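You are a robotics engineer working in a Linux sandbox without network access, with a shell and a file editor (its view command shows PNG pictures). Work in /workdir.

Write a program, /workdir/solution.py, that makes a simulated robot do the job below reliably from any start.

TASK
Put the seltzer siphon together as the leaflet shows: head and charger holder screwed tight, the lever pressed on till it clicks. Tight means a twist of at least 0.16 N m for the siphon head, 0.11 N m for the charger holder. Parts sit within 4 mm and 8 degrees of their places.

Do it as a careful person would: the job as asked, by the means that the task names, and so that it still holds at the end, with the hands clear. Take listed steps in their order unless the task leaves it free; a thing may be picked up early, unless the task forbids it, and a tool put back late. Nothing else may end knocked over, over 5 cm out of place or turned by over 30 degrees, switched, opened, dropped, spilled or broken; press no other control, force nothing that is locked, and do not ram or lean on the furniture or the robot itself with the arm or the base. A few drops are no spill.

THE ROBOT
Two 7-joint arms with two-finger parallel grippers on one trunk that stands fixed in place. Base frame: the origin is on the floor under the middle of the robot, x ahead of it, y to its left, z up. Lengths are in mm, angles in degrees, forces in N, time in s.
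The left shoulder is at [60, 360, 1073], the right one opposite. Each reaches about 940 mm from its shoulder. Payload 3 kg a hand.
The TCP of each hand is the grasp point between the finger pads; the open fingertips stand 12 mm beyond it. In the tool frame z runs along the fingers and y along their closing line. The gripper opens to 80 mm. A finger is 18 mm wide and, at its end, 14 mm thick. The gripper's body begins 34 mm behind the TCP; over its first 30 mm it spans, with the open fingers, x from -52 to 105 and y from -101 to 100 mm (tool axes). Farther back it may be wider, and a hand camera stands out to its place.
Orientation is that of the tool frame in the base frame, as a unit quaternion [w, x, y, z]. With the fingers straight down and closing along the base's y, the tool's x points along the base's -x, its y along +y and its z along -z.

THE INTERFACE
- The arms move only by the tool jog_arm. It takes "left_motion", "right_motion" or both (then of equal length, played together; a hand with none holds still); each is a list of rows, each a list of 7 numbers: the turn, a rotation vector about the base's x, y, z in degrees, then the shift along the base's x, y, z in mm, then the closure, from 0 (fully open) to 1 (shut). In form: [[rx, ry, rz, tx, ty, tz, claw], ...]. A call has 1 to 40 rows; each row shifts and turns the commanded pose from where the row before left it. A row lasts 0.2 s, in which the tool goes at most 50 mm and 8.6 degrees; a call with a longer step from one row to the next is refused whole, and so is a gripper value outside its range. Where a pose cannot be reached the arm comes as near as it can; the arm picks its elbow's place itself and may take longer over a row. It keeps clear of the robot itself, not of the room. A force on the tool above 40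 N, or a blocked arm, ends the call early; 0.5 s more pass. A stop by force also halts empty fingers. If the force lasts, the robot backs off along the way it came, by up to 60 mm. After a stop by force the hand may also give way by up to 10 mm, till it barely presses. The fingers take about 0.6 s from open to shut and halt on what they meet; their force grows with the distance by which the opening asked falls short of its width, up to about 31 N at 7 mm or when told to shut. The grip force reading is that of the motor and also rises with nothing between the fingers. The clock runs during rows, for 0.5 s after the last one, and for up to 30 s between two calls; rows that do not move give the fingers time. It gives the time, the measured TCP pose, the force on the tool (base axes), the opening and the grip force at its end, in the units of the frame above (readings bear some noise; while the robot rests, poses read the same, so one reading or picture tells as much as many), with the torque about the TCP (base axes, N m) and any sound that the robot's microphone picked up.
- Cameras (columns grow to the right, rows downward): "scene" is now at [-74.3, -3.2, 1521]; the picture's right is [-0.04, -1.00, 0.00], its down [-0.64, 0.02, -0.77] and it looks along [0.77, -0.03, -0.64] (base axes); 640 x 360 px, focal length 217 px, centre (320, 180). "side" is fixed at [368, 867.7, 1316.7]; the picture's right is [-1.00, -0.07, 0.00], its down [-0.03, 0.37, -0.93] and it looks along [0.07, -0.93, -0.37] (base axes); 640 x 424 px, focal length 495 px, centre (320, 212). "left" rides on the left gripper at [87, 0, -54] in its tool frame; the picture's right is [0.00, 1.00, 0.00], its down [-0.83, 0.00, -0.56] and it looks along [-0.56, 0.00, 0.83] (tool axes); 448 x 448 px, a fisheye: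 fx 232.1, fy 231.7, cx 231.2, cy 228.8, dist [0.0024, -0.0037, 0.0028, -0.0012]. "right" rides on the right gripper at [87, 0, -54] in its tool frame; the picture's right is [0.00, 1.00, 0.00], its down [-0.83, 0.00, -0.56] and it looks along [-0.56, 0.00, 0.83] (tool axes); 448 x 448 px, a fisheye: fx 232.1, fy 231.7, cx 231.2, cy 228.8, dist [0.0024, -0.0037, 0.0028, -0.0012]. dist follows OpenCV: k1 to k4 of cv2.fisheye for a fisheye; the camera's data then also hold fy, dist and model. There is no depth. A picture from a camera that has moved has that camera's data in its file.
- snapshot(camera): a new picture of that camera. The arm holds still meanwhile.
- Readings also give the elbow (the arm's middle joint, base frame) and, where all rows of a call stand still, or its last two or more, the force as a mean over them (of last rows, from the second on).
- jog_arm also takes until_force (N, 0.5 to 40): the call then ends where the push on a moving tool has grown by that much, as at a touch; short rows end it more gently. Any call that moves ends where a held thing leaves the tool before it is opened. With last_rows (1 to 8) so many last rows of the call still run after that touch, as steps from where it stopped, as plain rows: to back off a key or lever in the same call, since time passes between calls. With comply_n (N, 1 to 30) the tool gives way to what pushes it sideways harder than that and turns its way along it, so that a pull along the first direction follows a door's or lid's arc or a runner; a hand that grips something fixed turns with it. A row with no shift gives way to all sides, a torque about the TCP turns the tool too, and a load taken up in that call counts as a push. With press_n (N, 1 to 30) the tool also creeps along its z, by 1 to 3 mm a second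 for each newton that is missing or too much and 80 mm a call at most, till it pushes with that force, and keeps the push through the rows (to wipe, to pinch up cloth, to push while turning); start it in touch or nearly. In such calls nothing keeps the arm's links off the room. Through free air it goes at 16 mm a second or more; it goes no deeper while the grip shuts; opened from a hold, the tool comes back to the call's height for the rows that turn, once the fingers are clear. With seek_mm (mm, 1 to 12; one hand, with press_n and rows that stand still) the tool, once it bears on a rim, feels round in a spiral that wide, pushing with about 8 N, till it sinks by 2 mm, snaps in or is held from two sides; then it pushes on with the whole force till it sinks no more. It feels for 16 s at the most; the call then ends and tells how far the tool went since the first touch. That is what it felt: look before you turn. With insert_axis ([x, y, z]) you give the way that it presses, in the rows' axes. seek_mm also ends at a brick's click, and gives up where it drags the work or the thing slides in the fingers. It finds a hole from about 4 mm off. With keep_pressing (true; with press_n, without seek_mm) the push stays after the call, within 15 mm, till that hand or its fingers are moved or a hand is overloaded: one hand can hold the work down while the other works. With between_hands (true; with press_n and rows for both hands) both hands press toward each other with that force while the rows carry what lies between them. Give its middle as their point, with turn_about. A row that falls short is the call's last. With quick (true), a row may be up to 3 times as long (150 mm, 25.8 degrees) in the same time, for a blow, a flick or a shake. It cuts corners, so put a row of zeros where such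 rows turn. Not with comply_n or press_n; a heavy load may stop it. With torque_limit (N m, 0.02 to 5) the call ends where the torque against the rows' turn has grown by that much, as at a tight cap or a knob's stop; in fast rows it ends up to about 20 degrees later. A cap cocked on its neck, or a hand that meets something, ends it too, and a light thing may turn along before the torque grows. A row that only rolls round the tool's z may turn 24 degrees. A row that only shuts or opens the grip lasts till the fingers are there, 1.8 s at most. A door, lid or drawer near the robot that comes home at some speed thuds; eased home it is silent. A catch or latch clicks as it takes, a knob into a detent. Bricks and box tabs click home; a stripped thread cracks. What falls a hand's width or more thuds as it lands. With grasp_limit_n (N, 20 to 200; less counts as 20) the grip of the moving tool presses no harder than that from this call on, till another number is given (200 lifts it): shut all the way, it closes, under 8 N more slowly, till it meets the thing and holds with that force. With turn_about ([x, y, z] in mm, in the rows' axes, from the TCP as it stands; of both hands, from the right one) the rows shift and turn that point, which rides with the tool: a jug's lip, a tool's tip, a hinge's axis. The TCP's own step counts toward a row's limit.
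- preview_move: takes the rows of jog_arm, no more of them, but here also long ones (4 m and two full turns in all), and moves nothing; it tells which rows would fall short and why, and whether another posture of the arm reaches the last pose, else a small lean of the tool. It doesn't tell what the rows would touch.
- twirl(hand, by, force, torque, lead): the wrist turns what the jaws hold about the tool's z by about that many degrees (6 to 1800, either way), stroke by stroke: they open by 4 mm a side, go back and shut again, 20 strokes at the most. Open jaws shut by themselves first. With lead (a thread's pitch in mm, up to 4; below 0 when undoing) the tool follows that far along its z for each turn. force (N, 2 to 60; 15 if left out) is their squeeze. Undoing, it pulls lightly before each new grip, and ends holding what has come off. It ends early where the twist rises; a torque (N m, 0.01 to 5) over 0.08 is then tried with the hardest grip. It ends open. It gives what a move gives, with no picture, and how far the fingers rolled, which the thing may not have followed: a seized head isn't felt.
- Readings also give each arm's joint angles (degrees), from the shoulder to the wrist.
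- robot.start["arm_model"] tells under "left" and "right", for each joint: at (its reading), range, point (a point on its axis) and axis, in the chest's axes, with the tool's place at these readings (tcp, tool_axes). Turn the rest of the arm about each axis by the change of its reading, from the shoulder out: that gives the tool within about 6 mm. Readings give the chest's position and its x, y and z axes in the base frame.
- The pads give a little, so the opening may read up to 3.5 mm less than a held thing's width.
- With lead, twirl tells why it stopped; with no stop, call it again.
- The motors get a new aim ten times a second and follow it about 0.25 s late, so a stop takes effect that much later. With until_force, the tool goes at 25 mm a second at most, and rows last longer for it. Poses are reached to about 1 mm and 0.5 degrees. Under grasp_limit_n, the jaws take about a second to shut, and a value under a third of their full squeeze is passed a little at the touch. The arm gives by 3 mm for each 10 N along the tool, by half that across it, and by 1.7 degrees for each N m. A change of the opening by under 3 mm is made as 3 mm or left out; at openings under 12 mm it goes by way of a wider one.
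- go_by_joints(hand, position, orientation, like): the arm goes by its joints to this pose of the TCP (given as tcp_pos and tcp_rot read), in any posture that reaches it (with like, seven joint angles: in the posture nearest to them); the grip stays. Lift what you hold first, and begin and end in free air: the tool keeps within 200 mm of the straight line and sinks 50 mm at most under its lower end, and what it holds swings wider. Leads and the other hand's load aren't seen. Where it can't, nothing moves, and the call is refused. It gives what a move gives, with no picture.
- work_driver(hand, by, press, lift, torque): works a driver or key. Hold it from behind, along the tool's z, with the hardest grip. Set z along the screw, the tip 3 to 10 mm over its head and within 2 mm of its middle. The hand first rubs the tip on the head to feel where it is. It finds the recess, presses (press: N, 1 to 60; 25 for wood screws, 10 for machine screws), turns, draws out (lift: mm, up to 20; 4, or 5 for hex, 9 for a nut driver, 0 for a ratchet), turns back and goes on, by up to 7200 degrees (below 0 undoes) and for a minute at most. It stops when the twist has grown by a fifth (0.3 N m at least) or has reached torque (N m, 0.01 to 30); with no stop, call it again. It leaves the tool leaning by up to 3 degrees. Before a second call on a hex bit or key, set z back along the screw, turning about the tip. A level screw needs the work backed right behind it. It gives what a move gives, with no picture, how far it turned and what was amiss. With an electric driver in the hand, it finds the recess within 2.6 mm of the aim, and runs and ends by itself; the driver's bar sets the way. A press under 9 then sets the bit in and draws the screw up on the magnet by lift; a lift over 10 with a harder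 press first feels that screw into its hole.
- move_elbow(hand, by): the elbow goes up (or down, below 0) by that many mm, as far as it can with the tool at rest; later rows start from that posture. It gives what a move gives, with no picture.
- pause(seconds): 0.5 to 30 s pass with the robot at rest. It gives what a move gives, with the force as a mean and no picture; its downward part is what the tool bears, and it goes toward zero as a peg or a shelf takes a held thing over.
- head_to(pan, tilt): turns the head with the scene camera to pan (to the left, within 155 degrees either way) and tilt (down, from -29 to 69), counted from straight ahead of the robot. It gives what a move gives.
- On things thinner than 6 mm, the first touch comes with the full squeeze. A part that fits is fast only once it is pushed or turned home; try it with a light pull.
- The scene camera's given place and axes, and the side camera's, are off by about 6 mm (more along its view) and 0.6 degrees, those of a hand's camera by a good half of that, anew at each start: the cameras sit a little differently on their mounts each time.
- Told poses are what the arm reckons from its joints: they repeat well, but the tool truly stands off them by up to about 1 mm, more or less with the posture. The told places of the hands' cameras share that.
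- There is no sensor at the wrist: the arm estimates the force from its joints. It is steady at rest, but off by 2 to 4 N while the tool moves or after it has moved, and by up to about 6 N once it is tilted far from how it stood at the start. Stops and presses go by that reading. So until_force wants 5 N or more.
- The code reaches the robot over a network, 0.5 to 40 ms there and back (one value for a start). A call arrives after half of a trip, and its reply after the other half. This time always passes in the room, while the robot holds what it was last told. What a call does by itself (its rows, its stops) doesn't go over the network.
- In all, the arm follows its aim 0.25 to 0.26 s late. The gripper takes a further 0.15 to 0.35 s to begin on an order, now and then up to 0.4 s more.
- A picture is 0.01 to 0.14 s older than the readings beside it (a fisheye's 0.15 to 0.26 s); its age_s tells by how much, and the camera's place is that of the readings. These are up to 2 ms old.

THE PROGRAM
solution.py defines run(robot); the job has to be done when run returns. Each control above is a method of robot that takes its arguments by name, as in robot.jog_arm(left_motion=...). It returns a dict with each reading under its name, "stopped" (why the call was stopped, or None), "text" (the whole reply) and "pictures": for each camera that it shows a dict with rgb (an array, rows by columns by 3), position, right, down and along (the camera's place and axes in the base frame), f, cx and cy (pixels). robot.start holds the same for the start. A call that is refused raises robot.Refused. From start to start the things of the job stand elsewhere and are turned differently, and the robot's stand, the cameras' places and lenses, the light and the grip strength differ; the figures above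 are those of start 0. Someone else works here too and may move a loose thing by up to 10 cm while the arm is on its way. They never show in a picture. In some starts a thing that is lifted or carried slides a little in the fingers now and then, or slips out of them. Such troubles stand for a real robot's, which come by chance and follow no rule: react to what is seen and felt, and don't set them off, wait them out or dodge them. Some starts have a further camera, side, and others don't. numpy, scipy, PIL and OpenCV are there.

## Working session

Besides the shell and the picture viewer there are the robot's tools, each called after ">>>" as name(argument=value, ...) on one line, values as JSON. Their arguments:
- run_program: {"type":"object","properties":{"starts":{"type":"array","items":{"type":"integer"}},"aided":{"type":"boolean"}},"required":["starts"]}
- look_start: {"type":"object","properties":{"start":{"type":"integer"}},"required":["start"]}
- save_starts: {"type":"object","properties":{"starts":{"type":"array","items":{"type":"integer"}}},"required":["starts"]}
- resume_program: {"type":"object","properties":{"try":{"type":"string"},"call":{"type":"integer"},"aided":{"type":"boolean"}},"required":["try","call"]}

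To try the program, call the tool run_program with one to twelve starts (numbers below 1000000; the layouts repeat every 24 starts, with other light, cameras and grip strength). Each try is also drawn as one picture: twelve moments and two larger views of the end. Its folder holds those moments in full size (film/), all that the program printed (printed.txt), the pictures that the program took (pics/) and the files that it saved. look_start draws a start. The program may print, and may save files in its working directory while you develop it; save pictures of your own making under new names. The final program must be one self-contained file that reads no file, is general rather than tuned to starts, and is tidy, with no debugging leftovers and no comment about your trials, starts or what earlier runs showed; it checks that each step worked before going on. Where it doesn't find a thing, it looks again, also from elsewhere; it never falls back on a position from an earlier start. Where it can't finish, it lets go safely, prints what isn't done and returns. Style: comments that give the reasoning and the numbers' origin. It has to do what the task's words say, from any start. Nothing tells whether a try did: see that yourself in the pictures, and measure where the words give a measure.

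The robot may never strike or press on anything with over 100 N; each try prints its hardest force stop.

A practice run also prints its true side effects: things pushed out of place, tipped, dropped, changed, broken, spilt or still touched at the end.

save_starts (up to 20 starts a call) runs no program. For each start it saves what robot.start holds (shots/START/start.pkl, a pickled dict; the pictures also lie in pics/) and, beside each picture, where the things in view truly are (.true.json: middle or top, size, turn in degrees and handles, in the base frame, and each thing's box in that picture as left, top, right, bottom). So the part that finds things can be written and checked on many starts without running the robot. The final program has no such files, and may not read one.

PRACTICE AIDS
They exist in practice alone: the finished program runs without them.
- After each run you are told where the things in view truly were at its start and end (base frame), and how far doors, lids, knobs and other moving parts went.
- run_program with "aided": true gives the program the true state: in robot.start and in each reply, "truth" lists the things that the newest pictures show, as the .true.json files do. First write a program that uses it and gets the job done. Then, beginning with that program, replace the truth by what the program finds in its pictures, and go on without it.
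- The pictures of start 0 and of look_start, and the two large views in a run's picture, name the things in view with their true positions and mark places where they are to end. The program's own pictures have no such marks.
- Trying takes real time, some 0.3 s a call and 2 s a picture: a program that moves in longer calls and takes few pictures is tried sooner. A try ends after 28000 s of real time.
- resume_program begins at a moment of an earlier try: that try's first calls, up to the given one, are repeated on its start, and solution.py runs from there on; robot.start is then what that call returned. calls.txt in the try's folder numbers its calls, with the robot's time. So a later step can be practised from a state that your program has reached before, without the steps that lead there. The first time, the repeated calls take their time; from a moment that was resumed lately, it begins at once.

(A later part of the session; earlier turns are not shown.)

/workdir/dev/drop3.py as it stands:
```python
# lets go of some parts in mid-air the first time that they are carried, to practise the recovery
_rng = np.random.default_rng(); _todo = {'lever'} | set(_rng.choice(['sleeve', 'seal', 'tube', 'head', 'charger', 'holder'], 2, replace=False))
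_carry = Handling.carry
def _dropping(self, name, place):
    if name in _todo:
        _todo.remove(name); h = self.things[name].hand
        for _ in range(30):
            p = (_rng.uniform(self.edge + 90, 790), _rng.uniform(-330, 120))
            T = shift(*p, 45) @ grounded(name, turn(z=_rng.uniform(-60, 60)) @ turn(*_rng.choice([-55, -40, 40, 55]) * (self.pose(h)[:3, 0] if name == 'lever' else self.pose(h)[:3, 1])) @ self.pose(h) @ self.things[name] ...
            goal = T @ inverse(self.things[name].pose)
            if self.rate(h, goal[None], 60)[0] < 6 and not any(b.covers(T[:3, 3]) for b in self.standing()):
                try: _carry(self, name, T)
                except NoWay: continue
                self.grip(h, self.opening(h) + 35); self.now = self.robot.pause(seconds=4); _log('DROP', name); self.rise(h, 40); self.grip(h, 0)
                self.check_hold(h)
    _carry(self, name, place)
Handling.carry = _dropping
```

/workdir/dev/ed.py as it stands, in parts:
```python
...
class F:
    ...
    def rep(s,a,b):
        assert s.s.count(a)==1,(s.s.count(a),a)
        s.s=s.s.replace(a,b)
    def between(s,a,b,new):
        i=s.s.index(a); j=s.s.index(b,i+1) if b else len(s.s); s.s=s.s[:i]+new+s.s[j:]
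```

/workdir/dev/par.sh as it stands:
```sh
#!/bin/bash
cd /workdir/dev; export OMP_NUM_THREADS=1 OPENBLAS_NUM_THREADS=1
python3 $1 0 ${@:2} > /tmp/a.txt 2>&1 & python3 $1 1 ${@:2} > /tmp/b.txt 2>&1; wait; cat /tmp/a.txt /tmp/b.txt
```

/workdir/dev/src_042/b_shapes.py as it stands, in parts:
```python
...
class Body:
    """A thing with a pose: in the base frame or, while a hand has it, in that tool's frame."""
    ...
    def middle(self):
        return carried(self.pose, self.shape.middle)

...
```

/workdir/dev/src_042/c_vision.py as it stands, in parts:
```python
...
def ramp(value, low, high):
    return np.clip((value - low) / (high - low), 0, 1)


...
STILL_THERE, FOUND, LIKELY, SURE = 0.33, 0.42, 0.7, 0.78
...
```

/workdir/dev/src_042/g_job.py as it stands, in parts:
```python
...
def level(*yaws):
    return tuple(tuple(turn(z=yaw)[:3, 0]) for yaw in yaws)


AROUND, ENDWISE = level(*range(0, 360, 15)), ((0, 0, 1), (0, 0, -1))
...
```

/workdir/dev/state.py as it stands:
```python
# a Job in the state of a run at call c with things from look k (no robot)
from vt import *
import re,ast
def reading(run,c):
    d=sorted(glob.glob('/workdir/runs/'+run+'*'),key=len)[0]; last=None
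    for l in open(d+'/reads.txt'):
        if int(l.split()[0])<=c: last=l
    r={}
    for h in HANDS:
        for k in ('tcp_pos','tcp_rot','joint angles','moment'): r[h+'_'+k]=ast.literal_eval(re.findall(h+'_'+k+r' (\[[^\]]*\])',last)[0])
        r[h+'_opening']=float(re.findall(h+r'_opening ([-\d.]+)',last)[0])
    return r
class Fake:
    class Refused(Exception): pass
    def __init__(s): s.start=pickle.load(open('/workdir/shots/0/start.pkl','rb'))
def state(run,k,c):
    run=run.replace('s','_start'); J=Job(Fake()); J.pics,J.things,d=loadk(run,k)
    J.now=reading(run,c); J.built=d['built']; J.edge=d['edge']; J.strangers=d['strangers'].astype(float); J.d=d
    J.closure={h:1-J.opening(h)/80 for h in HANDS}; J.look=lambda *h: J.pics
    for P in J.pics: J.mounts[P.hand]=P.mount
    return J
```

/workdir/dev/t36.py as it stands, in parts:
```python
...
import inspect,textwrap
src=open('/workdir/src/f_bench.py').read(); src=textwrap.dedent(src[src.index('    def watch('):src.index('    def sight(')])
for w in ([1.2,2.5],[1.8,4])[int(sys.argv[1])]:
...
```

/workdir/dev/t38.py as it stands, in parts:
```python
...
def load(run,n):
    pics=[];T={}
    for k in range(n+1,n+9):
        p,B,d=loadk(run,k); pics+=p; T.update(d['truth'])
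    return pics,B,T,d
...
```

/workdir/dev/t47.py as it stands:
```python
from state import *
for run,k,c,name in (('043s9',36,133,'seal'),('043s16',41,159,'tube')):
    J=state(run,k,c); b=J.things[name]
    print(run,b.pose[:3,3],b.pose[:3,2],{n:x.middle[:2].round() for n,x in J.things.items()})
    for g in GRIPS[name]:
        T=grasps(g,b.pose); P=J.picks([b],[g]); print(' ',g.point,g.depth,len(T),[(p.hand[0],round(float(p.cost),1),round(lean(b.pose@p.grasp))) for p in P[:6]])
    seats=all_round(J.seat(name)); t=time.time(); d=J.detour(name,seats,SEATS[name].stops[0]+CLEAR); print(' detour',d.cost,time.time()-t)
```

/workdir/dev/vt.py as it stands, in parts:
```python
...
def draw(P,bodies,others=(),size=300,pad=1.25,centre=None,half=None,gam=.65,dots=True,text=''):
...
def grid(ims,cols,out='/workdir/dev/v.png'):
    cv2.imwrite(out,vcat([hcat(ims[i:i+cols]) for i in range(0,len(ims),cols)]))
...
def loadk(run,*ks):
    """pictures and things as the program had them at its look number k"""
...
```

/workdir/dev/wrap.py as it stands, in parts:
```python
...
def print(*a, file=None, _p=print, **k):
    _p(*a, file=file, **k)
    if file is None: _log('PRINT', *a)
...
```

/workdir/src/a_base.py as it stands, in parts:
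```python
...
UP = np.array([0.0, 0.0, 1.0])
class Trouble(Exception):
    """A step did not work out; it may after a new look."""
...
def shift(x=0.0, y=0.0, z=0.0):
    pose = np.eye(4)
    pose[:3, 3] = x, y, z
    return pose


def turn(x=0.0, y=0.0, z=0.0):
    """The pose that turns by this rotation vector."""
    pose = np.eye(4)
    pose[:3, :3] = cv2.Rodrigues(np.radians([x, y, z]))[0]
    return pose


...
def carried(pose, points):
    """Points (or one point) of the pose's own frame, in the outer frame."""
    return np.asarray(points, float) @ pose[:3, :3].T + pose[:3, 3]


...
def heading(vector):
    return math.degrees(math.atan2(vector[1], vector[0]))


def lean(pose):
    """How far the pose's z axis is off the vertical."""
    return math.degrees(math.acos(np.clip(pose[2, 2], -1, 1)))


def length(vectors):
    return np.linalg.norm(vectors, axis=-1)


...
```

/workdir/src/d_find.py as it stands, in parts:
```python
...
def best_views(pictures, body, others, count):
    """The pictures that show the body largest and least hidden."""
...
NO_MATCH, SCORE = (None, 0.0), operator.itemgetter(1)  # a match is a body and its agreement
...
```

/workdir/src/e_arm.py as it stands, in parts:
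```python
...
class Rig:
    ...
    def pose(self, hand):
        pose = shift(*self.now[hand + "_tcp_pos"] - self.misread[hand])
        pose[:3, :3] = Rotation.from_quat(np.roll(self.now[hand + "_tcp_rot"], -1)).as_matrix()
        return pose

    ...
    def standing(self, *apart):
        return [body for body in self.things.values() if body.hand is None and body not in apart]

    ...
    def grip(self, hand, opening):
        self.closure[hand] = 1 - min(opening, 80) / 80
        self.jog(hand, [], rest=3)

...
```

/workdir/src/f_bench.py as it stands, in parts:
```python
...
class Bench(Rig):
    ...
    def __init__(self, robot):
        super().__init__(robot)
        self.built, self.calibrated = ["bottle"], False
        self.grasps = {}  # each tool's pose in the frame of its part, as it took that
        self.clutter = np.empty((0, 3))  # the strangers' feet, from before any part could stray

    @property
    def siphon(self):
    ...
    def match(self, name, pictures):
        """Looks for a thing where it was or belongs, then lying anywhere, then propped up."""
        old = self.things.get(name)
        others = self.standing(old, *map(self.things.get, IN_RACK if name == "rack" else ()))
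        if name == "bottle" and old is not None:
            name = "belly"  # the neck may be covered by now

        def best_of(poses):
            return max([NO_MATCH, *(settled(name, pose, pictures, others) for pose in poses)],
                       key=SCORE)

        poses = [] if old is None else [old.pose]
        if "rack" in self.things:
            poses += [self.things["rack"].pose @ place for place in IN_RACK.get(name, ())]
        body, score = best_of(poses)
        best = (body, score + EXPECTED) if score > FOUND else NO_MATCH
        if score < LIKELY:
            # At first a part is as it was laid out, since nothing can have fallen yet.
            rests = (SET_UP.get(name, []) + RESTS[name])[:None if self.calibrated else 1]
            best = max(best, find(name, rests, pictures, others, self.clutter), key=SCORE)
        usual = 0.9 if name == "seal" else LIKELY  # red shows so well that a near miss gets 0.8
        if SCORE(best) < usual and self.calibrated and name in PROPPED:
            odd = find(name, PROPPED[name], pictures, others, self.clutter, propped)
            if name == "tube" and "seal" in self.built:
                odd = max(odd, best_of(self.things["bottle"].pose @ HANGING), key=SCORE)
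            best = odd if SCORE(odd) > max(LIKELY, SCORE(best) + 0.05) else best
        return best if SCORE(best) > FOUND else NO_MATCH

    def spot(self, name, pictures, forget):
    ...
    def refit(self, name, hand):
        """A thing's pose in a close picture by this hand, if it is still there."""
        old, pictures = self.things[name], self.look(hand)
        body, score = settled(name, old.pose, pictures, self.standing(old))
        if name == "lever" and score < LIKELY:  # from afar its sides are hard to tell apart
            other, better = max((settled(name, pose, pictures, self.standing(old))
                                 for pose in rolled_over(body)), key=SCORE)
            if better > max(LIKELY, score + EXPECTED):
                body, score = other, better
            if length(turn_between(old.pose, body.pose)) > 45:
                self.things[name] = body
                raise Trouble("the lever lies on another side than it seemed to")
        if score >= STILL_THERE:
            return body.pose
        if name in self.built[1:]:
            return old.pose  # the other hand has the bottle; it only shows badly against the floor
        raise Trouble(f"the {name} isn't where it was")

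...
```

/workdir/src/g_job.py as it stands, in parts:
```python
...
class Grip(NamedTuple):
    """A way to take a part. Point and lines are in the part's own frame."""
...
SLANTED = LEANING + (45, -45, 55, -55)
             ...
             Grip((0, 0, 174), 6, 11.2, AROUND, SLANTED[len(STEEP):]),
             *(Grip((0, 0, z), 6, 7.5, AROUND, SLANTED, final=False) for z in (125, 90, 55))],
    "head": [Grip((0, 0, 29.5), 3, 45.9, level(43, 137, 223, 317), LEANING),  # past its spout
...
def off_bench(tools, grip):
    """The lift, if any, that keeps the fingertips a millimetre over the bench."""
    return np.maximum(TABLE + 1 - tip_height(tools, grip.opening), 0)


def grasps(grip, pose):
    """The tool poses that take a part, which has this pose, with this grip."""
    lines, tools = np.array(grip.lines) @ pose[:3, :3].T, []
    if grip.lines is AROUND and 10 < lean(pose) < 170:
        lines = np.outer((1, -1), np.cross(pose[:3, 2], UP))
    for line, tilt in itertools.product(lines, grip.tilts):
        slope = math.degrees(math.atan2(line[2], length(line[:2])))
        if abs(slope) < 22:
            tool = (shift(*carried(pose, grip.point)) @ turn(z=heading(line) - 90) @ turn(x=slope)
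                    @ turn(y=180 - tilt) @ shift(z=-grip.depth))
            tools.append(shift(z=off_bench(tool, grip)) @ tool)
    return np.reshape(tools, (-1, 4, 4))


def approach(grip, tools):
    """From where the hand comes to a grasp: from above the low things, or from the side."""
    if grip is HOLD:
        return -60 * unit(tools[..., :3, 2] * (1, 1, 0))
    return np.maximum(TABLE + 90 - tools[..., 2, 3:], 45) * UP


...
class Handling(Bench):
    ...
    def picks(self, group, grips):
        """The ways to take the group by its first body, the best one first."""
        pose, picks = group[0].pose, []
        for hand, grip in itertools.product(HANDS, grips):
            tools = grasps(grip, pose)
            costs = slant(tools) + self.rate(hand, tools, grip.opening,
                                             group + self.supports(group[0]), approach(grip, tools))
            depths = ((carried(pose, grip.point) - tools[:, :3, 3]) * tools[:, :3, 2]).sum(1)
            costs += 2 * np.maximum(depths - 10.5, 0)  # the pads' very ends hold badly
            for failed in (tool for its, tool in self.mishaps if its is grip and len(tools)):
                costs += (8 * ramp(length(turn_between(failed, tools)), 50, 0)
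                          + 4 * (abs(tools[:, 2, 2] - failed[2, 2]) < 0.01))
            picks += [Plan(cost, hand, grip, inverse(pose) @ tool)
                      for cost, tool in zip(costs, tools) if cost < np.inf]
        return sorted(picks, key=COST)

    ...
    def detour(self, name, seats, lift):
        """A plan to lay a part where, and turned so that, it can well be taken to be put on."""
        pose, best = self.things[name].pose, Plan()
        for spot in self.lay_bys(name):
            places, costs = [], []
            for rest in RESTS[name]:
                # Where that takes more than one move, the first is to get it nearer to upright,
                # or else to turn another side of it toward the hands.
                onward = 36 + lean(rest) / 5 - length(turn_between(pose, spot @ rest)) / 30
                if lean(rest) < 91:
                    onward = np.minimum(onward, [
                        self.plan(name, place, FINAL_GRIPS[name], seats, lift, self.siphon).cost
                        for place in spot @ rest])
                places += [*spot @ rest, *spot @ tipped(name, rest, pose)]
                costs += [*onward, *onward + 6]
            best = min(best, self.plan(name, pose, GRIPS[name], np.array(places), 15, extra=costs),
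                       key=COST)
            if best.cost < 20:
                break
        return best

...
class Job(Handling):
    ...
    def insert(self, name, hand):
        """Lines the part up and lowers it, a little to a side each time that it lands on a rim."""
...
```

```bash
cd /workdir/dev; ./par.sh t12.py > /tmp/t12_before.txt; python3 - <<'E'
import sys; sys.path.insert(0,'/workdir/dev')
from ed import F
with F('src/g_job.py') as f:
    f.between('def grasps(grip, pose):','def approach(','''def grasps(grip, pose):
    """The tool poses that take a part, which has this pose, with this grip."""
    lines, axis, tools = np.array(grip.lines) @ pose[:3, :3].T, pose[:3, 2], []
    if grip.lines is AROUND and 10 < lean(pose) < 170:
        # A hand that is rolled about a lying part holds it less deeply, but reaches farther.
        lines = [turn(*roll * axis)[:3, :3] @ np.cross(axis, way * UP) for way in (1, -1)
                 for roll in ((0,) if grip.final else (0, 20, -20))]
    for line, tilt in itertools.product(lines, grip.tilts):
        slope = math.degrees(math.atan2(line[2], length(line[:2])))
        if abs(slope) < 22:
            jaws = shift(*carried(pose, grip.point)) @ turn(z=heading(line) - 90) @ turn(x=slope)
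            tool = turn(y=180 - tilt) @ shift(z=-grip.depth)
            tools.append(jaws @ shift(z=off_bench(jaws @ tool, grip) / jaws[2, 2]) @ tool)
    return np.reshape(tools, (-1, 4, 4))


''')
    f.rep('''             *(Grip((0, 0, z), 6, 7.5, AROUND, SLANTED, final=False) for z in (125, 90, 55))],''','''             *(Grip((0, 0, z), 6, 7.5, AROUND, SLANTED, spare=12, final=False)
               for z in (130, 95, 60))],''')
    f.rep('''            costs += 2 * np.maximum(depths - 10.5, 0)  # the pads' very ends hold badly
''','''            # The pads' very ends hold badly, and so do jaws that aren't level.
            costs += 2 * np.maximum(depths - 10.5, 0) + 8 * abs(tools[:, 2, 1])
            costs[depths > 13] = np.inf
''')
E
python3 t47.py | cut -c1-150;  ./par.sh t12.py > /tmp/t12_after.txt; head -3 /tmp/t12_after.txt | cut -c1-300; diff <(sed 's/[0-9]*s\b//' /tmp/t12_before.txt) <(sed 's/[0-9]*s\b//' /tmp/t12_after.txt) | cut -c1-300 | head -20; grep -c INF /tmp/t12_after.txt
```

```text
043s9 [645.74  82.35 745.73] [-0.09 -1.    0.01] {'bottle': array([598., 159.]), 'rack': array([875., 140.]), 'peg': array([685.,  72.]), 'tube': arra
  (0, 0, 2.5) 1 6 []
  (0, 0, 2.5) 6 42 []
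  (0, 0, 2.5) 6 22 [('r', 1.4, 168), ('r', 1.4, 168), ('l', 1.5, 156), ('l', 1.6, 156), ('l', 2.1, 168), ('l', 2.5, 145)]
 detour 22.901947964586093 16.42055082321167
043s16 [837.85  64.8  734.12] [-0.03 -1.    0.06] {'bottle': array([693.,  64.]), 'rack': array([807., 159.]), 'peg': array([678., 146.]), 'sleeve': a
  (0, 0, 171) 6 6 []
  (0, 0, 174) 6 16 []
  (0, 0, 130) 6 66 []
  (0, 0, 95) 6 66 [('r', 5.2, 160), ('r', 8.5, 157), ('r', 10.2, 157)]
  (0, 0, 60) 6 66 []
 detour 11.347804511427452 4.723613977432251
0 16s [bottle r30/0->[650.  60.]] sle l2/24 sea r0/12 tub l0/12 hea r1/12 hold['r19'] lev r1/0 cha l1/12 INF [holder r11/23->[ 678. -140.]] hol r6/35 hold['r17']
2 8s sle l2/24 sea l1/12 tub r1/24 hea r2/12 hold['l20'] lev r3/24 cha r0/0 hol r6/35 hold['l17']
4 10s [bottle r19/0->[585. 140.]] sle l2/24 sea r0/0 tub l1/12 hea r1/12 hold['r20'] lev r1/0 cha r0/0 hol r6/45 hold['l18']
1c1
< 0  [bottle r41/0->[650. 100.]] sle l2/24 sea r1/12 tub l0/12 hea r1/12 hold['r19'] lev r1/0 cha l3/35 INF [holder r12/24->[ 670. -140.]] hol r6/35 hold['r17']
---
> 0  [bottle r30/0->[650.  60.]] sle l2/24 sea r0/12 tub l0/12 hea r1/12 hold['r19'] lev r1/0 cha l1/12 INF [holder r11/23->[ 678. -140.]] hol r6/35 hold['r17']
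5c5
< 8  [bottle r31/0->[669. -20.]] sle l2/12 sea l4/12 tub r0/12 hea r1/0 hold['r19'] lev r0/0 cha l0/12 INF [holder r15/24->[649. 208.]] hol l12/24 hold['r17']
---
> 8  [bottle r31/0->[669. -20.]] sle l2/12 sea l4/12 tub r0/12 hea r1/0 hold['r19'] lev r0/0 cha l0/12 INF [holder r12/23->[669. 200.]] hol l6/45 hold['r17']
23c23
< 21  [bottle l43/12->[708. -80.]] sle l2/24 sea l1/12 tub l1/12 hea r1/12 hold['r19'] INF [lever l4/24->[607.  80.]] lev r0/0 cha l1/12 INF [holder r9/24->[648.  60.]] hol r6/35 hold['l17']
---
> 21  [bottle l35/12->[ 628. -160.]] sle l2/12 sea l1/12 tub l1/12 hea r1/12 hold['l19'] lev l5/24 cha l0/12 INF [holder r13/31->[608.  -0.]] hol l6/35 hold['l17']
6
```

```bash
cd /workdir/dev; ./par.sh t29.py | cut -c1-260; ./par.sh t41.py | cut -c1-200
```

```text
sleeve 0 1s l1/12 g0 put/12 | r1/12 g0 put/12 | r1/0 g0 put/0
sleeve 180 29s r15/24 g1->106, r5/35 g0 put/51 | r16/35 g1->106, r5/35 g0 put/51 | l15/45 g1->86, l6/24 g0 put/62
seal 90 13s r13/35 g1->30, l0/0 g0 put/0 | r13/35 g1->30, r1/0 g0 put/0 | l15/25 g1->30, r0/0 g0 put/0
head 0 0s r1/0 g0 put/0 | r1/12 g0 put/12 | l3/24 g0 put/24
head 92 15s r9/47 g3->0, l1/0 g0 put/0 | r10/38 g3->0, r1/12 g0 put/12 | l14/28 g3->30, r1/12 g0 put/12
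head 131 33s l20/49 g2->30, r1/0 g0 put/0 | l20/49 g2->30, l1/12 g0 put/12 | l56/0 g1->98, r13/39 g2->0, r1/0 g0 put/0
lever 0 1s r1/0 g0 put/0 | r2/12 g0 put/12 | l3/12 g1->0, l0/0 g0 put/0
lever 96 13s r52/13 g2->96, r13/24 g1->30, r0/0 g0 put/0 | r14/24 g1->30, l1/12 g0 put/12 | r54/13 g1->96, l13/45 g1->30, l1/0 g0 put/0
charger 90 0s r9/35 g0 put/55 | r9/35 g0 put/55 | l10/24 g0 put/66
holder 0 1s l0/0 g0 put/0 | l1/12 g0 put/12 | r3/24 g0 put/24
sleeve 86 8s r7/35 g0 put/51 | r5/35 g0 put/51 | l13/24 g2->86, l5/35 g0 put/51
seal 0 0s r1/0 g0 put/0 | r2/0 g0 put/0 | r7/12 g0 put/12
tube 87 4s r8/24 g1 put/63 | r6/35 g1 put/52 | l10/20 g3->87, r5/35 g1 put/52
head 45 0s r2/24 g0 put/21 | r2/12 g0 put/33 | l12/24 g0 put/69
head 98 30s l39/22 g2->30, r1/0 g0 put/0 | l11/48 g2->0, l1/12 g0 put/12 | r24/19 g2->30, r1/0 g0 put/0
head 151 21s r15/35 g1->65, l2/12 g0 put/33 | r15/55 g1->65, r2/12 g0 put/33 | l20/26 g1->65, r2/12 g0 put/33
lever 96 8s r12/24 g1->30, r0/0 g0 put/0 | r14/24 g1->30, l1/12 g0 put/12 | l53/13 g2->96, l13/24 g1->30, l0/0 g0 put/0
lever 171 38s r66/0 g0->171, r66/0 g0->171, l66/0 g0->171, INF | r67/0 g0->171, r66/0 g0->171, l66/12 g0->171, INF | r70/24 g0->171, r67/12 g0->171, l66/0 g0->171, INF
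holder 90 18s r6/35 g0 put/55 | r6/0 g4->90, r6/35 g0 put/55 | l7/12 g4->90, l6/35 g0 put/55
holder 180 33s r13/45 g2->90, r6/35 g0 put/55 | l17/35 g2->110, r6/35 g0 put/55 | r14/45 g2->90, l6/35 g0 put/55
0_start139 seal lean 56: (inf) l16/8 g1->30 r0/0 g0 put/0 6s
0_start140 tube lean 5: l2/0 g0 put/5 1s
1_start1 seal lean 37: r1/12 g0 put/25 0s
1_start2 seal lean 49: (inf) l10/16 g1->30 l0/0 g0 put/0 7s
1_start6 seal lean 40: (inf) r12/16 g1->30 l0/0 g0 put/0 7s
1_start11 seal lean 11: r2/0 g0 put/11 0s
0_start139 seal lean 0: r1/0 g0 put/0 0s
1_start0 seal lean 52: r3/12 g0 put/40 0s
1_start1 tube lean 74: (41) l6/12 g3->87 l6/35 g1 put/52 7s
1_start3 tube lean 73: (17) l7/12 g3->87 l6/35 g1 put/52 6s
1_start7 seal lean 47: (192) r11/5 g1->30 r0/0 g0 put/0 6s
1_start10 seal lean 0: l1/0 g0 put/0 0s
```

```bash
cd /workdir/dev; python3 - <<'E'
import sys; sys.path.insert(0,'/workdir/dev')
from ed import F
with F('src/g_job.py') as f:
    f.rep('''            costs += 2 * np.maximum(depths - 10.5, 0) + 8 * abs(tools[:, 2, 1])
            costs[depths > 13] = np.inf
''','''            costs += 4 * ramp(depths, 10.5, 12.5) + 3 * ramp(abs(tools[:, 2, 1]), 0.2, 0.35)
''')
    f.rep('36 + lean(rest) / 5','30 + lean(rest) / 3.5')
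E
./par.sh t29.py | cut -c1-260; python3 t47.py | grep detour;  ./par.sh t12.py > /tmp/t12_after.txt;  diff <(sed 's/[0-9]*s\b//' /tmp/t12_before.txt) <(sed 's/[0-9]*s\b//' /tmp/t12_after.txt) | grep '^>' | cut -c1-300 | head -20
```

```text
sleeve 0 1s l1/12 g0 put/12 | r1/12 g0 put/12 | r1/0 g0 put/0
sleeve 180 28s r15/24 g1->106, r5/35 g0 put/51 | r16/35 g1->106, r5/35 g0 put/51 | l15/45 g1->86, l6/24 g0 put/62
seal 90 13s r12/35 g1->30, l0/0 g0 put/0 | r12/35 g1->30, r1/0 g0 put/0 | l14/25 g1->30, r0/0 g0 put/0
head 0 0s r1/0 g0 put/0 | r1/12 g0 put/12 | l3/24 g0 put/24
head 92 14s r8/47 g3->0, l1/0 g0 put/0 | r9/38 g3->0, r1/12 g0 put/12 | l13/28 g3->30, r1/12 g0 put/12
head 131 35s l20/49 g2->30, r1/0 g0 put/0 | l20/49 g2->30, l1/12 g0 put/12 | l58/0 g1->98, r13/39 g2->0, r1/0 g0 put/0
lever 0 2s r1/0 g0 put/0 | r2/12 g0 put/12 | l3/12 g1->0, l0/0 g0 put/0
lever 96 14s r53/13 g2->96, r12/24 g1->30, r0/0 g0 put/0 | r13/24 g1->30, l1/12 g0 put/12 | r56/13 g1->96, l13/45 g1->30, l1/0 g0 put/0
charger 90 0s r9/35 g0 put/55 | r9/35 g0 put/55 | l10/24 g0 put/66
holder 0 1s l0/0 g0 put/0 | l1/12 g0 put/12 | r3/24 g0 put/24
sleeve 86 8s r7/35 g0 put/51 | r5/35 g0 put/51 | l13/24 g2->86, l5/35 g0 put/51
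seal 0 0s r1/0 g0 put/0 | r2/0 g0 put/0 | r7/12 g0 put/12
tube 87 3s r8/24 g1 put/63 | r6/35 g1 put/52 | l10/20 g3->87, r5/35 g1 put/52
head 45 0s r2/24 g0 put/21 | r2/12 g0 put/33 | l11/24 g0 put/69
head 98 27s l39/22 g2->30, r1/0 g0 put/0 | l11/48 g2->0, l1/12 g0 put/12 | r24/19 g2->30, r1/0 g0 put/0
head 151 15s r14/36 g1->65, l2/12 g0 put/33 | r15/55 g1->65, r2/12 g0 put/33 | l19/26 g1->65, r2/12 g0 put/33
lever 96 10s r12/24 g1->30, r0/0 g0 put/0 | r13/24 g1->30, l1/12 g0 put/12 | l55/13 g2->96, l12/24 g1->30, l0/0 g0 put/0
lever 171 20s r68/36 g1->116, r14/24 g1->30, r0/0 g0 put/0 | r66/46 g1->116, r13/24 g1->30, l1/12 g0 put/12 | r69/26 g1->116, r16/24 g1->30, l0/0 g0 put/0
holder 90 18s r6/35 g0 put/55 | r6/0 g4->90, r6/35 g0 put/55 | l7/12 g4->90, l6/35 g0 put/55
holder 180 32s r13/45 g2->90, r6/35 g0 put/55 | l17/35 g2->110, r6/35 g0 put/55 | r14/45 g2->90, l6/35 g0 put/55
 detour 22.860004885023105 15.886053562164307
 detour 11.444822059665976 4.533782005310059
> 0  [bottle r30/0->[650.  60.]] sle l2/24 sea r0/12 tub l0/12 hea r1/12 hold['r19'] lev r1/0 cha l1/12 INF [holder r12/23->[ 678. -140.]] hol r6/35 hold['r17']
> 8  [bottle r31/0->[669. -20.]] sle l2/12 sea l4/12 tub r0/12 hea r1/0 hold['r19'] lev r0/0 cha l0/12 INF [holder r12/23->[669. 200.]] hol l6/45 hold['r17']
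> 21  [bottle l35/12->[ 628. -160.]] sle l2/12 sea l1/12 tub l1/12 hea r1/12 hold['l19'] lev l5/24 cha l0/12 INF [holder r13/31->[608.  -0.]] hol l6/35 hold['l17']
```

```bash
cd /workdir/dev; cat > /tmp/t.py <<'E'
import sys; sys.path.insert(0,'/workdir/dev')
from t38 import *
from state import Fake
run='043_start0'; pics,B,T,d=load(run,12); J=Job(Fake()); J.things=B; J.built=d['built']; J.calibrated=True
S=loadk(run,9)[2]['strangers'].astype(float); J.clutter=S[S[:,2]<760]
b,s=J.match('sleeve',pics); print(b.middle,s,cdist(b.middle[None,:2],J.clutter[:,:2]).min(),cdist(b.middle[None],S).min())
O=J.standing(); grid([draw(P,[b],O,size=220,pad=4) for P in best_views(pics,b,O,4)],4)
E
python3 /tmp/t.py
```

```text
[898.69 519.17 759.5 ] 0.5225299007319081 15.122509926313358 8.95284801125785
```

View /workdir/dev/v.png

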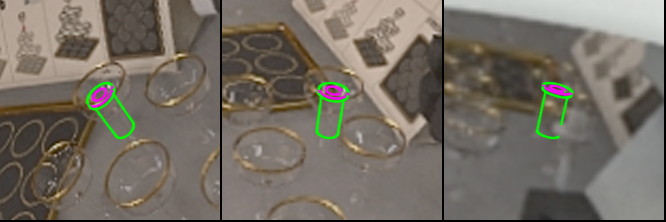

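```bash
cd /workdir/dev; python3 - <<'E'
import sys; sys.path.insert(0,'/workdir/dev')
from ed import F
with F('src/f_bench.py') as f:
    f.rep('''from before any part could stray
''','''from before any part could stray
        self.refuted = []  # parts as they were expected where a close look didn't show them
''')
    f.rep('''        return best if SCORE(best) > FOUND else NO_MATCH
''','''        return best if SCORE(best) > FOUND and not self.mirage(*best) else NO_MATCH

    def mirage(self, body, score):
        """Whether a weak match is one that has turned out to be something else before."""
        return score < LIKELY and any(
            old.shape is body.shape and length(old.middle - body.middle) < 5 for old in self.refuted)
''')
    f.rep('''        return score < LIKELY and any(
            old.shape is body.shape and length(old.middle - body.middle) < 5 for old in self.refuted)
''','''        return score < LIKELY and any(length(old.middle - body.middle) < 5
                                      for old in self.refuted if old.shape is body.shape)
''')
    f.rep('''        raise Trouble(f"the {name} isn't where it was")''','''        self.refuted.append(Body(old.shape, old.pose))
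        raise Trouble(f"the {name} isn't where it was")''')
E
sed "s/_todo = .*/_todo = {'seal', 'tube'}/" drop3.py > drop4.py; cat wrap.py drop4.py > /tmp/w.py; cd ..; python3 dev/build.py /tmp/w.py; cd dev; ./par.sh t40.py | cut -c1-170
```

```text
6_start124 51 bot 1.05 rac 1.05 hol 1.03 cha 0.96 3s
0_start139 26 bot 1.02 rac 0.98 [820. 108.] sea 0.92 tub 0.89 hea 0.82 hol 1.08 cha 1.07 lev 1.00 5s
0_start139 46 bot 1.00 rac 0.93 [826. 127.] sea 0.96 E5 tub 0.71 hea 0.82 hol 1.08 cha 1.06 lev 0.99 8s
1_start0 14 bot 0.79 rac 0.99 sea 0.94 tub 0.78 sle 1.04 hea 0.86 hol 1.07 cha 1.07 lev 0.93 9s
1_start10 12 bot 0.85 rac 1.01 sea 0.96 E4 tub 0.87 sle 0.98 hea 0.81 hol 0.46 ? E985 cha 1.03 lev 1.03 5s
1_start2 12 bot 0.90 rac 0.98 sea 0.94 tub 0.75 sle 1.00 hea 0.74 hol 1.07 cha 1.03 lev 0.90 34s
1_start4 14 bot 0.90 rac 0.97 sea 0.88 tub 0.82 sle 1.03 hea 0.81 hol 1.07 cha 1.03 lev 0.64 E4 20s
1_start6 14 bot 0.82 rac 1.04 sea 0.96 tub 0.82 sle 0.87 hea 0.85 hol 1.07 cha 1.05 lev 1.06 7s
1_start8 14 bot 0.93 rac 0.86 sea 0.97 tub 0.79 sle 1.07 hea MISS hol 0.96 cha 1.06 lev 0.97 21s
6_start126 39 bot 1.06 rac 1.04 hol 1.07 cha 1.00 lev 0.92 6s
0_start139 36 bot 1.02 rac 0.92 [826. 127.] sea 0.99 tub 0.72 hea 0.78 hol 1.07 cha 1.06 lev 1.01 34s
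0_start140 22 bot 0.91 rac 1.05 tub 0.72 hea 0.79 hol 1.09 cha 1.05 lev 1.05 93s
1_start1 14 bot 0.82 rac 0.94 sea 0.97 tub 0.83 sle 1.05 hea 0.77 hol 0.85 cha 1.03 lev 1.01 36s
1_start11 14 bot 0.86 rac 0.97 sea 0.92 tub 0.80 sle 1.04 hea 0.80 hol 1.09 cha 0.94 lev 1.05 6s
1_start3 14 bot 0.93 rac 0.95 sea 0.95 tub 0.82 sle 1.06 hea 0.83 hol 1.08 cha 0.96 lev 1.00 16s
1_start5 14 bot 0.78 rac 1.01 sea 0.95 tub 0.77 sle 1.03 hea 0.56 E4 hol 0.99 cha 0.87 lev 0.99 27s
1_start7 14 bot 0.88 rac 0.99 sea 0.95 tub 0.80 sle 1.06 hea 0.79 hol 1.07 cha 1.06 lev 0.91 27s
1_start9 12 bot 0.85 rac 0.91 sea 0.99 tub 0.68 sle 1.00 hea 0.63 hol 1.05 cha 1.03 lev 0.94 76s
```

>>> run_program(starts=[1,4,8,9,16,21], aided=true)

```text
start 1: the program ran to its end; ended at 1084 s after 584 calls; force stops 0; side effects: none; picture: runs/044_start1/film.png
truly, at the start (base frame, mm): siphon body middle [680.0, 179.0, 819.0], turned -62.0 degrees; neck sleeve middle [824.0, 193.0, 779.0], turned -81.0 degrees; red seal middle [607.0, 28.0, 752.0], turned -105.0 degrees; riser tube middle [832.0, 139.0, 825.0], turned -81.0 degrees; soda charger middle [782.0, -88.0, 762.0], turned -5.0 degrees; siphon head middle [728.0, -274.0, 762.0], turned 157.0 degrees; siphon lever middle [875.0, -193.0, 738.0], turned -82.0 degrees; charger holder middle [777.0, -379.0, 746.0], turned -56.0 degrees; gold-rimmed coupe middle [635.0, 450.0, 774.0], turned -90.0 degrees; gold-rimmed coupe middle [735.0, 355.0, 774.0], turned -90.0 degrees; gold-rimmed coupe middle [735.0, 450.0, 774.0], turned -90.0 degrees; gold-rimmed coupe middle [635.0, 545.0, 774.0], turned -90.0 degrees; drying peg middle [607.0, 28.0, 743.0], turned -105.0 degrees; gold-rimmed coupe middle [735.0, 545.0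, 774.0], turned -90.0 degrees
truly, at the end (base frame, mm): siphon body middle [644.0, 97.0, 819.0], turned -63.0 degrees; neck sleeve middle [644.0, 97.0, 882.0], turned -70.0 degrees; red seal middle [643.0, 97.0, 914.0], turned -97.0 degrees; riser tube middle [644.0, 97.0, 846.0], turned -65.0 degrees; soda charger middle [614.0, 70.0, 950.0], turned 69.0 degrees; siphon head middle [621.0, 101.0, 928.0], turned 133.0 degrees; siphon lever middle [658.0, 81.0, 959.0], turned 132.0 degrees; charger holder middle [615.0, 70.0, 962.0], turned -128.0 degrees; gold-rimmed coupe middle [635.0, 450.0, 774.0], turned -90.0 degrees; gold-rimmed coupe middle [635.0, 545.0, 774.0], turned -90.0 degrees; gold-rimmed coupe middle [735.0, 355.0, 774.0], turned -90.0 degrees; gold-rimmed coupe middle [735.0, 450.0, 774.0], turned -90.0 degrees; gold-rimmed coupe middle [735.0, 545.0, 774.0], turned -90.0 degrees; dark shelf ring middle [660.0, -600.0, 747.0], turned -90.0 degrees; shelf rest middle [660.0, -600.0, 736.0], turned -90.0 degrees
seal: the part has slipped out of the fingers
tube: the part has slipped out of the fingers
tube: the fingers didn't close on the tube as they should
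The siphon is put together.

start 4: the program ran to its end; ended at 1335 s after 468 calls; force stops 0; side effects: ss riser on the floor; picture: runs/044_start4/film.png
truly, at the start (base frame, mm): siphon body middle [752.0, -95.0, 819.0], turned 120.0 degrees; neck sleeve middle [854.0, 127.0, 779.0], turned -106.0 degrees; red seal middle [646.0, 36.0, 752.0], turned -121.0 degrees; riser tube middle [839.0, 74.0, 825.0], turned -106.0 degrees; soda charger middle [580.0, -49.0, 762.0], turned 50.0 degrees; siphon head middle [779.0, -313.0, 762.0], turned -134.0 degrees; siphon lever middle [600.0, -270.0, 738.0], turned 10.0 degrees; charger holder middle [601.0, -121.0, 746.0], turned -49.0 degrees; drying peg middle [646.0, 36.0, 743.0], turned -121.0 degrees; gold-rimmed coupe middle [735.0, 305.0, 774.0], turned -90.0 degrees; drying block middle [839.0, 74.0, 750.0], turned -106.0 degrees; gold-rimmed coupe middle [635.0, 400.0, 774.0], turned -90.0 degrees; gold-rimmed coupe middle [735.0, 400.0, 774.0], turned -90.0 degrees; gold-rimmed coupe middle [835.0, 400.0, 774.0], turned -90.0 degrees
truly, at the end (base frame, mm): siphon body middle [598.0, 139.0, 819.0], turned 120.0 degrees; neck sleeve middle [597.0, 138.0, 882.0], turned -97.0 degrees; red seal middle [597.0, 138.0, 914.0], turned 84.0 degrees; riser tube middle [190.0, -221.0, 9.0], turned -76.0 degrees; soda charger middle [580.0, -49.0, 762.0], turned 50.0 degrees; siphon head middle [780.0, -313.0, 762.0], turned -134.0 degrees; siphon lever middle [600.0, -269.0, 738.0], turned 11.0 degrees; charger holder middle [601.0, -121.0, 746.0], turned -49.0 degrees; gold-rimmed coupe middle [635.0, 400.0, 774.0], turned -90.0 degrees; gold-rimmed coupe middle [635.0, 495.0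, 774.0], turned -90.0 degrees; gold-rimmed coupe middle [735.0, 400.0, 774.0], turned -90.0 degrees; gold-rimmed coupe middle [724.0, 486.0, 774.0], turned -95.0 degrees; gold-rimmed coupe middle [735.0, 305.0, 774.0], turned -90.0 degrees
seal: the part has slipped out of the fingers
tube: the part has slipped out of the fingers
tube: the tube isn't where it was
tube: the tube isn't where it was
tube: the tube isn't where it was
tube: the tube isn't where it was
tube: the tube isn't where it was
tube: the tube isn't where it was
tube: the tube isn't where it was
Not done: push the riser tube in; set the head on; screw the head tight; press the lever on; put the charger in; set the holder on; screw the holder tight; see that all sits in its place

start 8: the program ran to its end; ended at 827 s after 423 calls; force stops 0; side effects: none; picture: runs/044_start8/film.png
truly, at the start (base frame, mm): siphon body middle [649.0, -303.0, 819.0], turned 19.0 degrees; neck sleeve middle [768.0, 68.0, 779.0], turned -67.0 degrees; red seal middle [682.0, 49.0, 752.0], turned -84.0 degrees; riser tube middle [789.0, 17.0, 825.0], turned -67.0 degrees; soda charger middle [828.0, 151.0, 762.0], turned -146.0 degrees; siphon head middle [796.0, -276.0, 762.0], turned 94.0 degrees; siphon lever middle [685.0, -160.0, 738.0], turned 66.0 degrees; charger holder middle [776.0, -113.0, 746.0], turned 12.0 degrees; gold-rimmed coupe middle [635.0, 545.0, 774.0], turned -90.0 degrees; gold-rimmed coupe middle [635.0, 450.0, 774.0], turned -90.0 degrees
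truly, at the end (base frame, mm): siphon body middle [601.0, 160.0, 819.0], turned 106.0 degrees; neck sleeve middle [602.0, 159.0, 882.0], turned -74.0 degrees; riser tube middle [601.0, 159.0, 846.0], turned -147.0 degrees; siphon head middle [588.0, 179.0, 928.0], turned 90.0 degrees; siphon lever middle [601.0, 138.0, 959.0], turned 90.0 degrees; charger holder middle [562.0, 160.0, 962.0], turned -161.0 degrees; gold-rimmed coupe middle [635.0, 450.0, 774.0], turned -90.0 degrees; gold-rimmed coupe middle [635.0, 545.0, 774.0], turned -90.0 degrees; gold-rimmed coupe middle [735.0, 355.0, 774.0], turned -90.0 degrees; gold-rimmed coupe middle [735.0, 450.0, 774.0], turned -90.0 degrees; gold-rimmed coupe middle [735.0, 545.0, 774.0], turned -90.0 degrees; dark shelf ring middle [660.0, -600.0, 747.0], turned -90.0 degrees; shelf rest middle [660.0, -600.0, 736.0], turned -90.0 degrees
seal: the part has slipped out of the fingers
tube: the part has slipped out of the fingers
The siphon is put together.

start 9: the program ran to its end; ended at 991 s after 496 calls; force stops 0; side effects: none; picture: runs/044_start9/film.png
truly, at the start (base frame, mm): siphon body middle [613.0, 20.0, 819.0], turned 87.0 degrees; neck sleeve middle [884.0, 193.0, 779.0], turned -100.0 degrees; red seal middle [685.0, 71.0, 752.0], turned -87.0 degrees; riser tube middle [875.0, 139.0, 825.0], turned -100.0 degrees; soda charger middle [735.0, -68.0, 762.0], turned -179.0 degrees; siphon head middle [765.0, -149.0, 762.0], turned 96.0 degrees; siphon lever middle [681.0, -40.0, 738.0], turned 75.0 degrees; charger holder middle [646.0, -170.0, 746.0], turned -37.0 degrees; drying peg middle [685.0, 71.0, 743.0], turned -87.0 degrees; gold-rimmed coupe middle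 [735.0, 355.0, 774.0], turned -90.0 degrees; gold-rimmed coupe middle [635.0, 450.0, 774.0], turned -90.0 degrees; gold-rimmed coupe middle [735.0, 450.0, 774.0], turned -90.0 degrees
truly, at the end (base frame, mm): siphon body middle [600.0, 220.0, 819.0], turned 81.0 degrees; neck sleeve middle [601.0, 220.0, 882.0], turned -92.0 degrees; red seal middle [600.0, 220.0, 914.0], turned 138.0 degrees; riser tube middle [602.0, 220.0, 846.0], turned 154.0 degrees; soda charger middle [561.0, 224.0, 950.0], turned 90.0 degrees; siphon head middle [589.0, 241.0, 928.0], turned 84.0 degrees; siphon lever middle [597.0, 199.0, 959.0], turned 82.0 degrees; charger holder middle [561.0, 224.0, 962.0], turned -58.0 degrees; gold-rimmed coupe middle [635.0, 450.0, 774.0], turned -90.0 degrees; gold-rimmed coupe middle [635.0, 545.0, 774.0], turned -90.0 degrees; gold-rimmed coupe middle [735.0, 355.0, 774.0], turned -90.0 degrees; gold-rimmed coupe middle [735.0, 450.0, 774.0], turned -90.0 degrees; gold-rimmed coupe middle [735.0, 545.0, 774.0], turned -90.0 degrees; dark shelf ring middle [660.0, -600.0, 747.0], turned -90.0 degrees; shelf rest middle [660.0, -600.0, 736.0], turned -90.0 degrees
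truly, parts that move: light switch rocker turns from -7 (shut) to 7 (open) degrees: 7 at the start, 7 to 7 on the way, 7 at the end
seal: the part has slipped out of the fingers
tube: the part has slipped out of the fingers
charger: the left hand didn't arrive: stopped in row 17 (left hand): the held thing left the tool; the commanded pose is now the measured one
The siphon is put together.

start 16: the program ran to its end; ended at 810 s after 413 calls; force stops 0; side effects: none; picture: runs/044_start16/film.png
truly, at the start (base frame, mm): siphon body middle [781.0, -70.0, 819.0], turned 165.0 degrees; neck sleeve middle [796.0, 212.0, 779.0], turned -79.0 degrees; red seal middle [678.0, 146.0, 752.0], turned -96.0 degrees; riser tube middle [807.0, 158.0, 825.0], turned -79.0 degrees; soda charger middle [581.0, 73.0, 762.0], turned -16.0 degrees; siphon head middle [660.0, -35.0, 762.0], turned 110.0 degrees; siphon lever middle [648.0, -269.0, 738.0], turned -58.0 degrees; charger holder middle [875.0, -104.0, 746.0], turned -174.0 degrees; drying peg middle [678.0, 146.0, 743.0], turned -96.0 degrees; gold-rimmed coupe middle [735.0, 405.0, 774.0], turned -90.0 degrees
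truly, at the end (base frame, mm): siphon body middle [716.0, 40.0, 819.0], turned -158.0 degrees; neck sleeve middle [717.0, 39.0, 882.0], turned -102.0 degrees; red seal middle [716.0, 38.0, 914.0], turned -151.0 degrees; riser tube middle [717.0, 39.0, 846.0], turned -23.0 degrees; soda charger middle [677.0, 37.0, 950.0], turned 7.0 degrees; siphon head middle [701.0, 58.0, 928.0], turned 94.0 degrees; siphon lever middle [717.0, 18.0, 959.0], turned 93.0 degrees; charger holder middle [677.0, 37.0, 962.0], turned -147.0 degrees; gold-rimmed coupe middle [635.0, 500.0, 774.0], turned -90.0 degrees; gold-rimmed coupe middle [735.0, 405.0, 774.0], turned -90.0 degrees; gold-rimmed coupe middle [635.0, 595.0, 774.0], turned -90.0 degrees; gold-rimmed coupe middle [735.0, 500.0, 774.0], turned -90.0 degrees; dark shelf ring middle [660.0, -550.0, 747.0], turned -90.0 degrees; shelf rest middle [660.0, -550.0, 736.0], turned -90.0 degrees; gold-rimmed coupe middle [735.0, 595.0, 774.0], turned -90.0 degrees
seal: the part has slipped out of the fingers
tube: the part has slipped out of the fingers
The siphon is put together.

start 21: the program ran to its end; ended at 1029 s after 483 calls; force stops 0; side effects: none; picture: runs/044_start21/film.png
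truly, at the start (base frame, mm): siphon body middle [742.0, -104.0, 819.0], turned -11.0 degrees; neck sleeve middle [766.0, 318.0, 779.0], turned -90.0 degrees; red seal middle [692.0, 141.0, 752.0], turned -107.0 degrees; riser tube middle [766.0, 262.0, 825.0], turned -90.0 degrees; soda charger middle [628.0, -56.0, 762.0], turned -16.0 degrees; siphon head middle [655.0, 38.0, 762.0], turned -125.0 degrees; siphon lever middle [822.0, 54.0, 738.0], turned 28.0 degrees; charger holder middle [798.0, -213.0, 746.0], turned 145.0 degrees; drying peg middle [692.0, 141.0, 743.0], turned -107.0 degrees; dark shelf ring middle [660.0, -500.0, 747.0], turned -90.0 degrees; drying block middle [766.0, 263.0, 750.0], turned -90.0 degrees; shelf rest middle [660.0, -500.0, 736.0], turned -90.0 degrees
truly, at the end (base frame, mm): siphon body middle [600.0, -193.0, 819.0], turned -17.0 degrees; neck sleeve middle [600.0, -193.0, 882.0], turned -111.0 degrees; red seal middle [600.0, -193.0, 914.0], turned 132.0 degrees; riser tube middle [601.0, -194.0, 846.0], turned 161.0 degrees; soda charger middle [636.0, -209.0, 950.0], turned 7.0 degrees; siphon head middle [605.0, -216.0, 928.0], turned -113.0 degrees; siphon lever middle [608.0, -174.0, 959.0], turned -114.0 degrees; charger holder middle [636.0, -209.0, 962.0], turned 157.0 degrees; gold-rimmed coupe middle [635.0, 550.0, 774.0], turned -90.0 degrees; dark shelf ring middle [660.0, -500.0, 747.0], turned -90.0 degrees; gold-rimmed coupe middle [735.0, 455.0, 774.0], turned -90.0 degrees; shelf rest middle [660.0, -500.0, 736.0], turned -90.0 degrees; gold-rimmed coupe middle [735.0, 550.0, 774.0], turned -90.0 degrees; gold-rimmed coupe middle [635.0, 645.0, 774.0], turned -90.0 degrees
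seal: the part has slipped out of the fingers
tube: the part has slipped out of the fingers
head: the right hand didn't arrive: stopped in row 4 (right hand): the held thing left the tool; the commanded pose is now the measured one
The siphon is put together.
```

```bash
cd /workdir/dev; awk '/DROP tube/{p=1} p' ../runs/044_start4/log.txt | sed -E 's/missing (\[[^]]*\]).*(tube (err|unk|@)[^;]*).*/\1 \2/; s/missing (\[[^]]*\]) edge.*/\1/' | cut -c1-170 | head -50; grep -B4 "DROP tube" ../runs/044_start4/log.txt | cut -c1-150; grep -B3 "didn't close" ../runs/044_start1/log.txt | cut -c1-170
```

```text
c138 t272 DROP tube
c140 t275 PRINT tube: the part has slipped out of the fingers
c185 t394 survey k49 [] tube err[442.  598.7 764.3] lean 42.1/116
c187 t427  confirm k50 l tube err[443.  599.7 764.3] lean 42.1/115 [0.32]
c187 t427 take tube left cost 1.5 at [635.8 379.7 922.1 -89.3   0.1  24.1] op 33.2 0.2
c187 t427 PRINT tube: the tube isn't where it was
c231 t542 survey k66 [] tube err[469.2 630.  769. ] lean 46.8/111
c233 t577  confirm k67 l tube err[469.2 634.  771. ] lean 46.8/110 [0.22]
c233 t577 take tube left cost 1.8 at [ 635.4  395.2  918.3 -111.4   -0.1   24. ] op 33.2 0.0
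c233 t577 PRINT tube: the tube isn't where it was
c277 t692 survey k83 [] tube err[467.3 667.7 796.7] lean 39.0/87
c279 t726  confirm k84 l tube err[467.3 667.7 796.7] lean 39.0/87 [0.22]
c279 t726 take tube left cost 1.4 at [ 637.1  393.7  921.8 -111.7    0.3   24.3] op 33.0 0.1
c279 t726 PRINT tube: the tube isn't where it was
c323 t843 survey k100 [] tube err[448.5 669.3 797.2] lean 41.3/87
c325 t876  confirm k101 l tube err[447.2 666.7 797.2] lean 41.3/87 [0.33]
c328 t880 take tube left cost 1.4 at [638.  387.  876.1 -89.3  -0.3  24.3] op 33.0 0.1
c328 t880 PRINT tube: the tube isn't where it was
c373 t997 survey k118 [] tube err[497.9 685.9 795.4] lean 50.8/87
c375 t1030  confirm k119 l tube err[497.9 685.9 795.4] lean 50.8/87 [0.19]
c375 t1030 take tube left cost 1.9 at [697.3 396.7 908.5 -81.6   0.2  24. ] op 33.5 0.0
c375 t1030 PRINT tube: the tube isn't where it was
c419 t1147 survey k135 [] tube err[494.7 686.2 796.5] lean 53.0/87
c421 t1180  confirm k136 l tube err[494.7 686.2 796.5] lean 53.0/87 [0.2]
c421 t1180 take tube left cost 2.1 at [698.3 395.3 907.5 -79.1  -0.2  24. ] op 33.7 0.1
c421 t1180 PRINT tube: the tube isn't where it was
c465 t1295 survey k152 [] tube err[660.7 768.3 730.4] lean 86.6/87
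c467 t1330  confirm k153 l tube err[660.7 768.3 730.4] lean 86.6/87 [0.25]
c467 t1330 take tube left cost 12.5 at [ 776.4  499.3  821.3 -147.1    0.1   35.2] op 33.7 0.1
c467 t1330 PRINT tube: the tube isn't where it was
c468 t1335 PRINT Not done: push the riser tube in; set the head on; screw the head tight; press the lever on; put the charger in; set the holder on; screw the holder tigh
c468 t1335 final {'bottle': ([598.0, 139.0, 819.0], 120.0, 0), 'sleeve': ([597.0, 138.0, 882.0], -97.0, 0), 'seal': ([597.0, 138.0, 914.0], 84.0, 180), 'tube': ([190.0, -
c468 t1335 end; real 1668 cpu 953
c129 t255  confirm k32 l tube err[ 0.3  1.5 -0.2] [0.83]
c134 t261 take tube left cost 0.7 at [838.3  75.8 913.2 -15.7  -0.3 -12.2] op 11.2 37.2
c137 t266    ! l None thud F [2.7, 0.1, 0.6] 
c138 t268    ! r None thud, thud F [1.3, 0.6, -1.4] 
c138 t272 DROP tube
c172 t376  confirm k42 l bottle err[-0.3  2.  -0.2] [0.65]
c176 t391  confirm k43 r tube err[0.  0.4 0.4] lean 86.6/87 [0.85]
c181 t398 take tube right cost 6.4 at [674.4 -16.7 750.2  94.4  -0.   -0.2] op 24.5 35.0
c181 t398 PRINT tube: the fingers didn't close on the tube as they should
```

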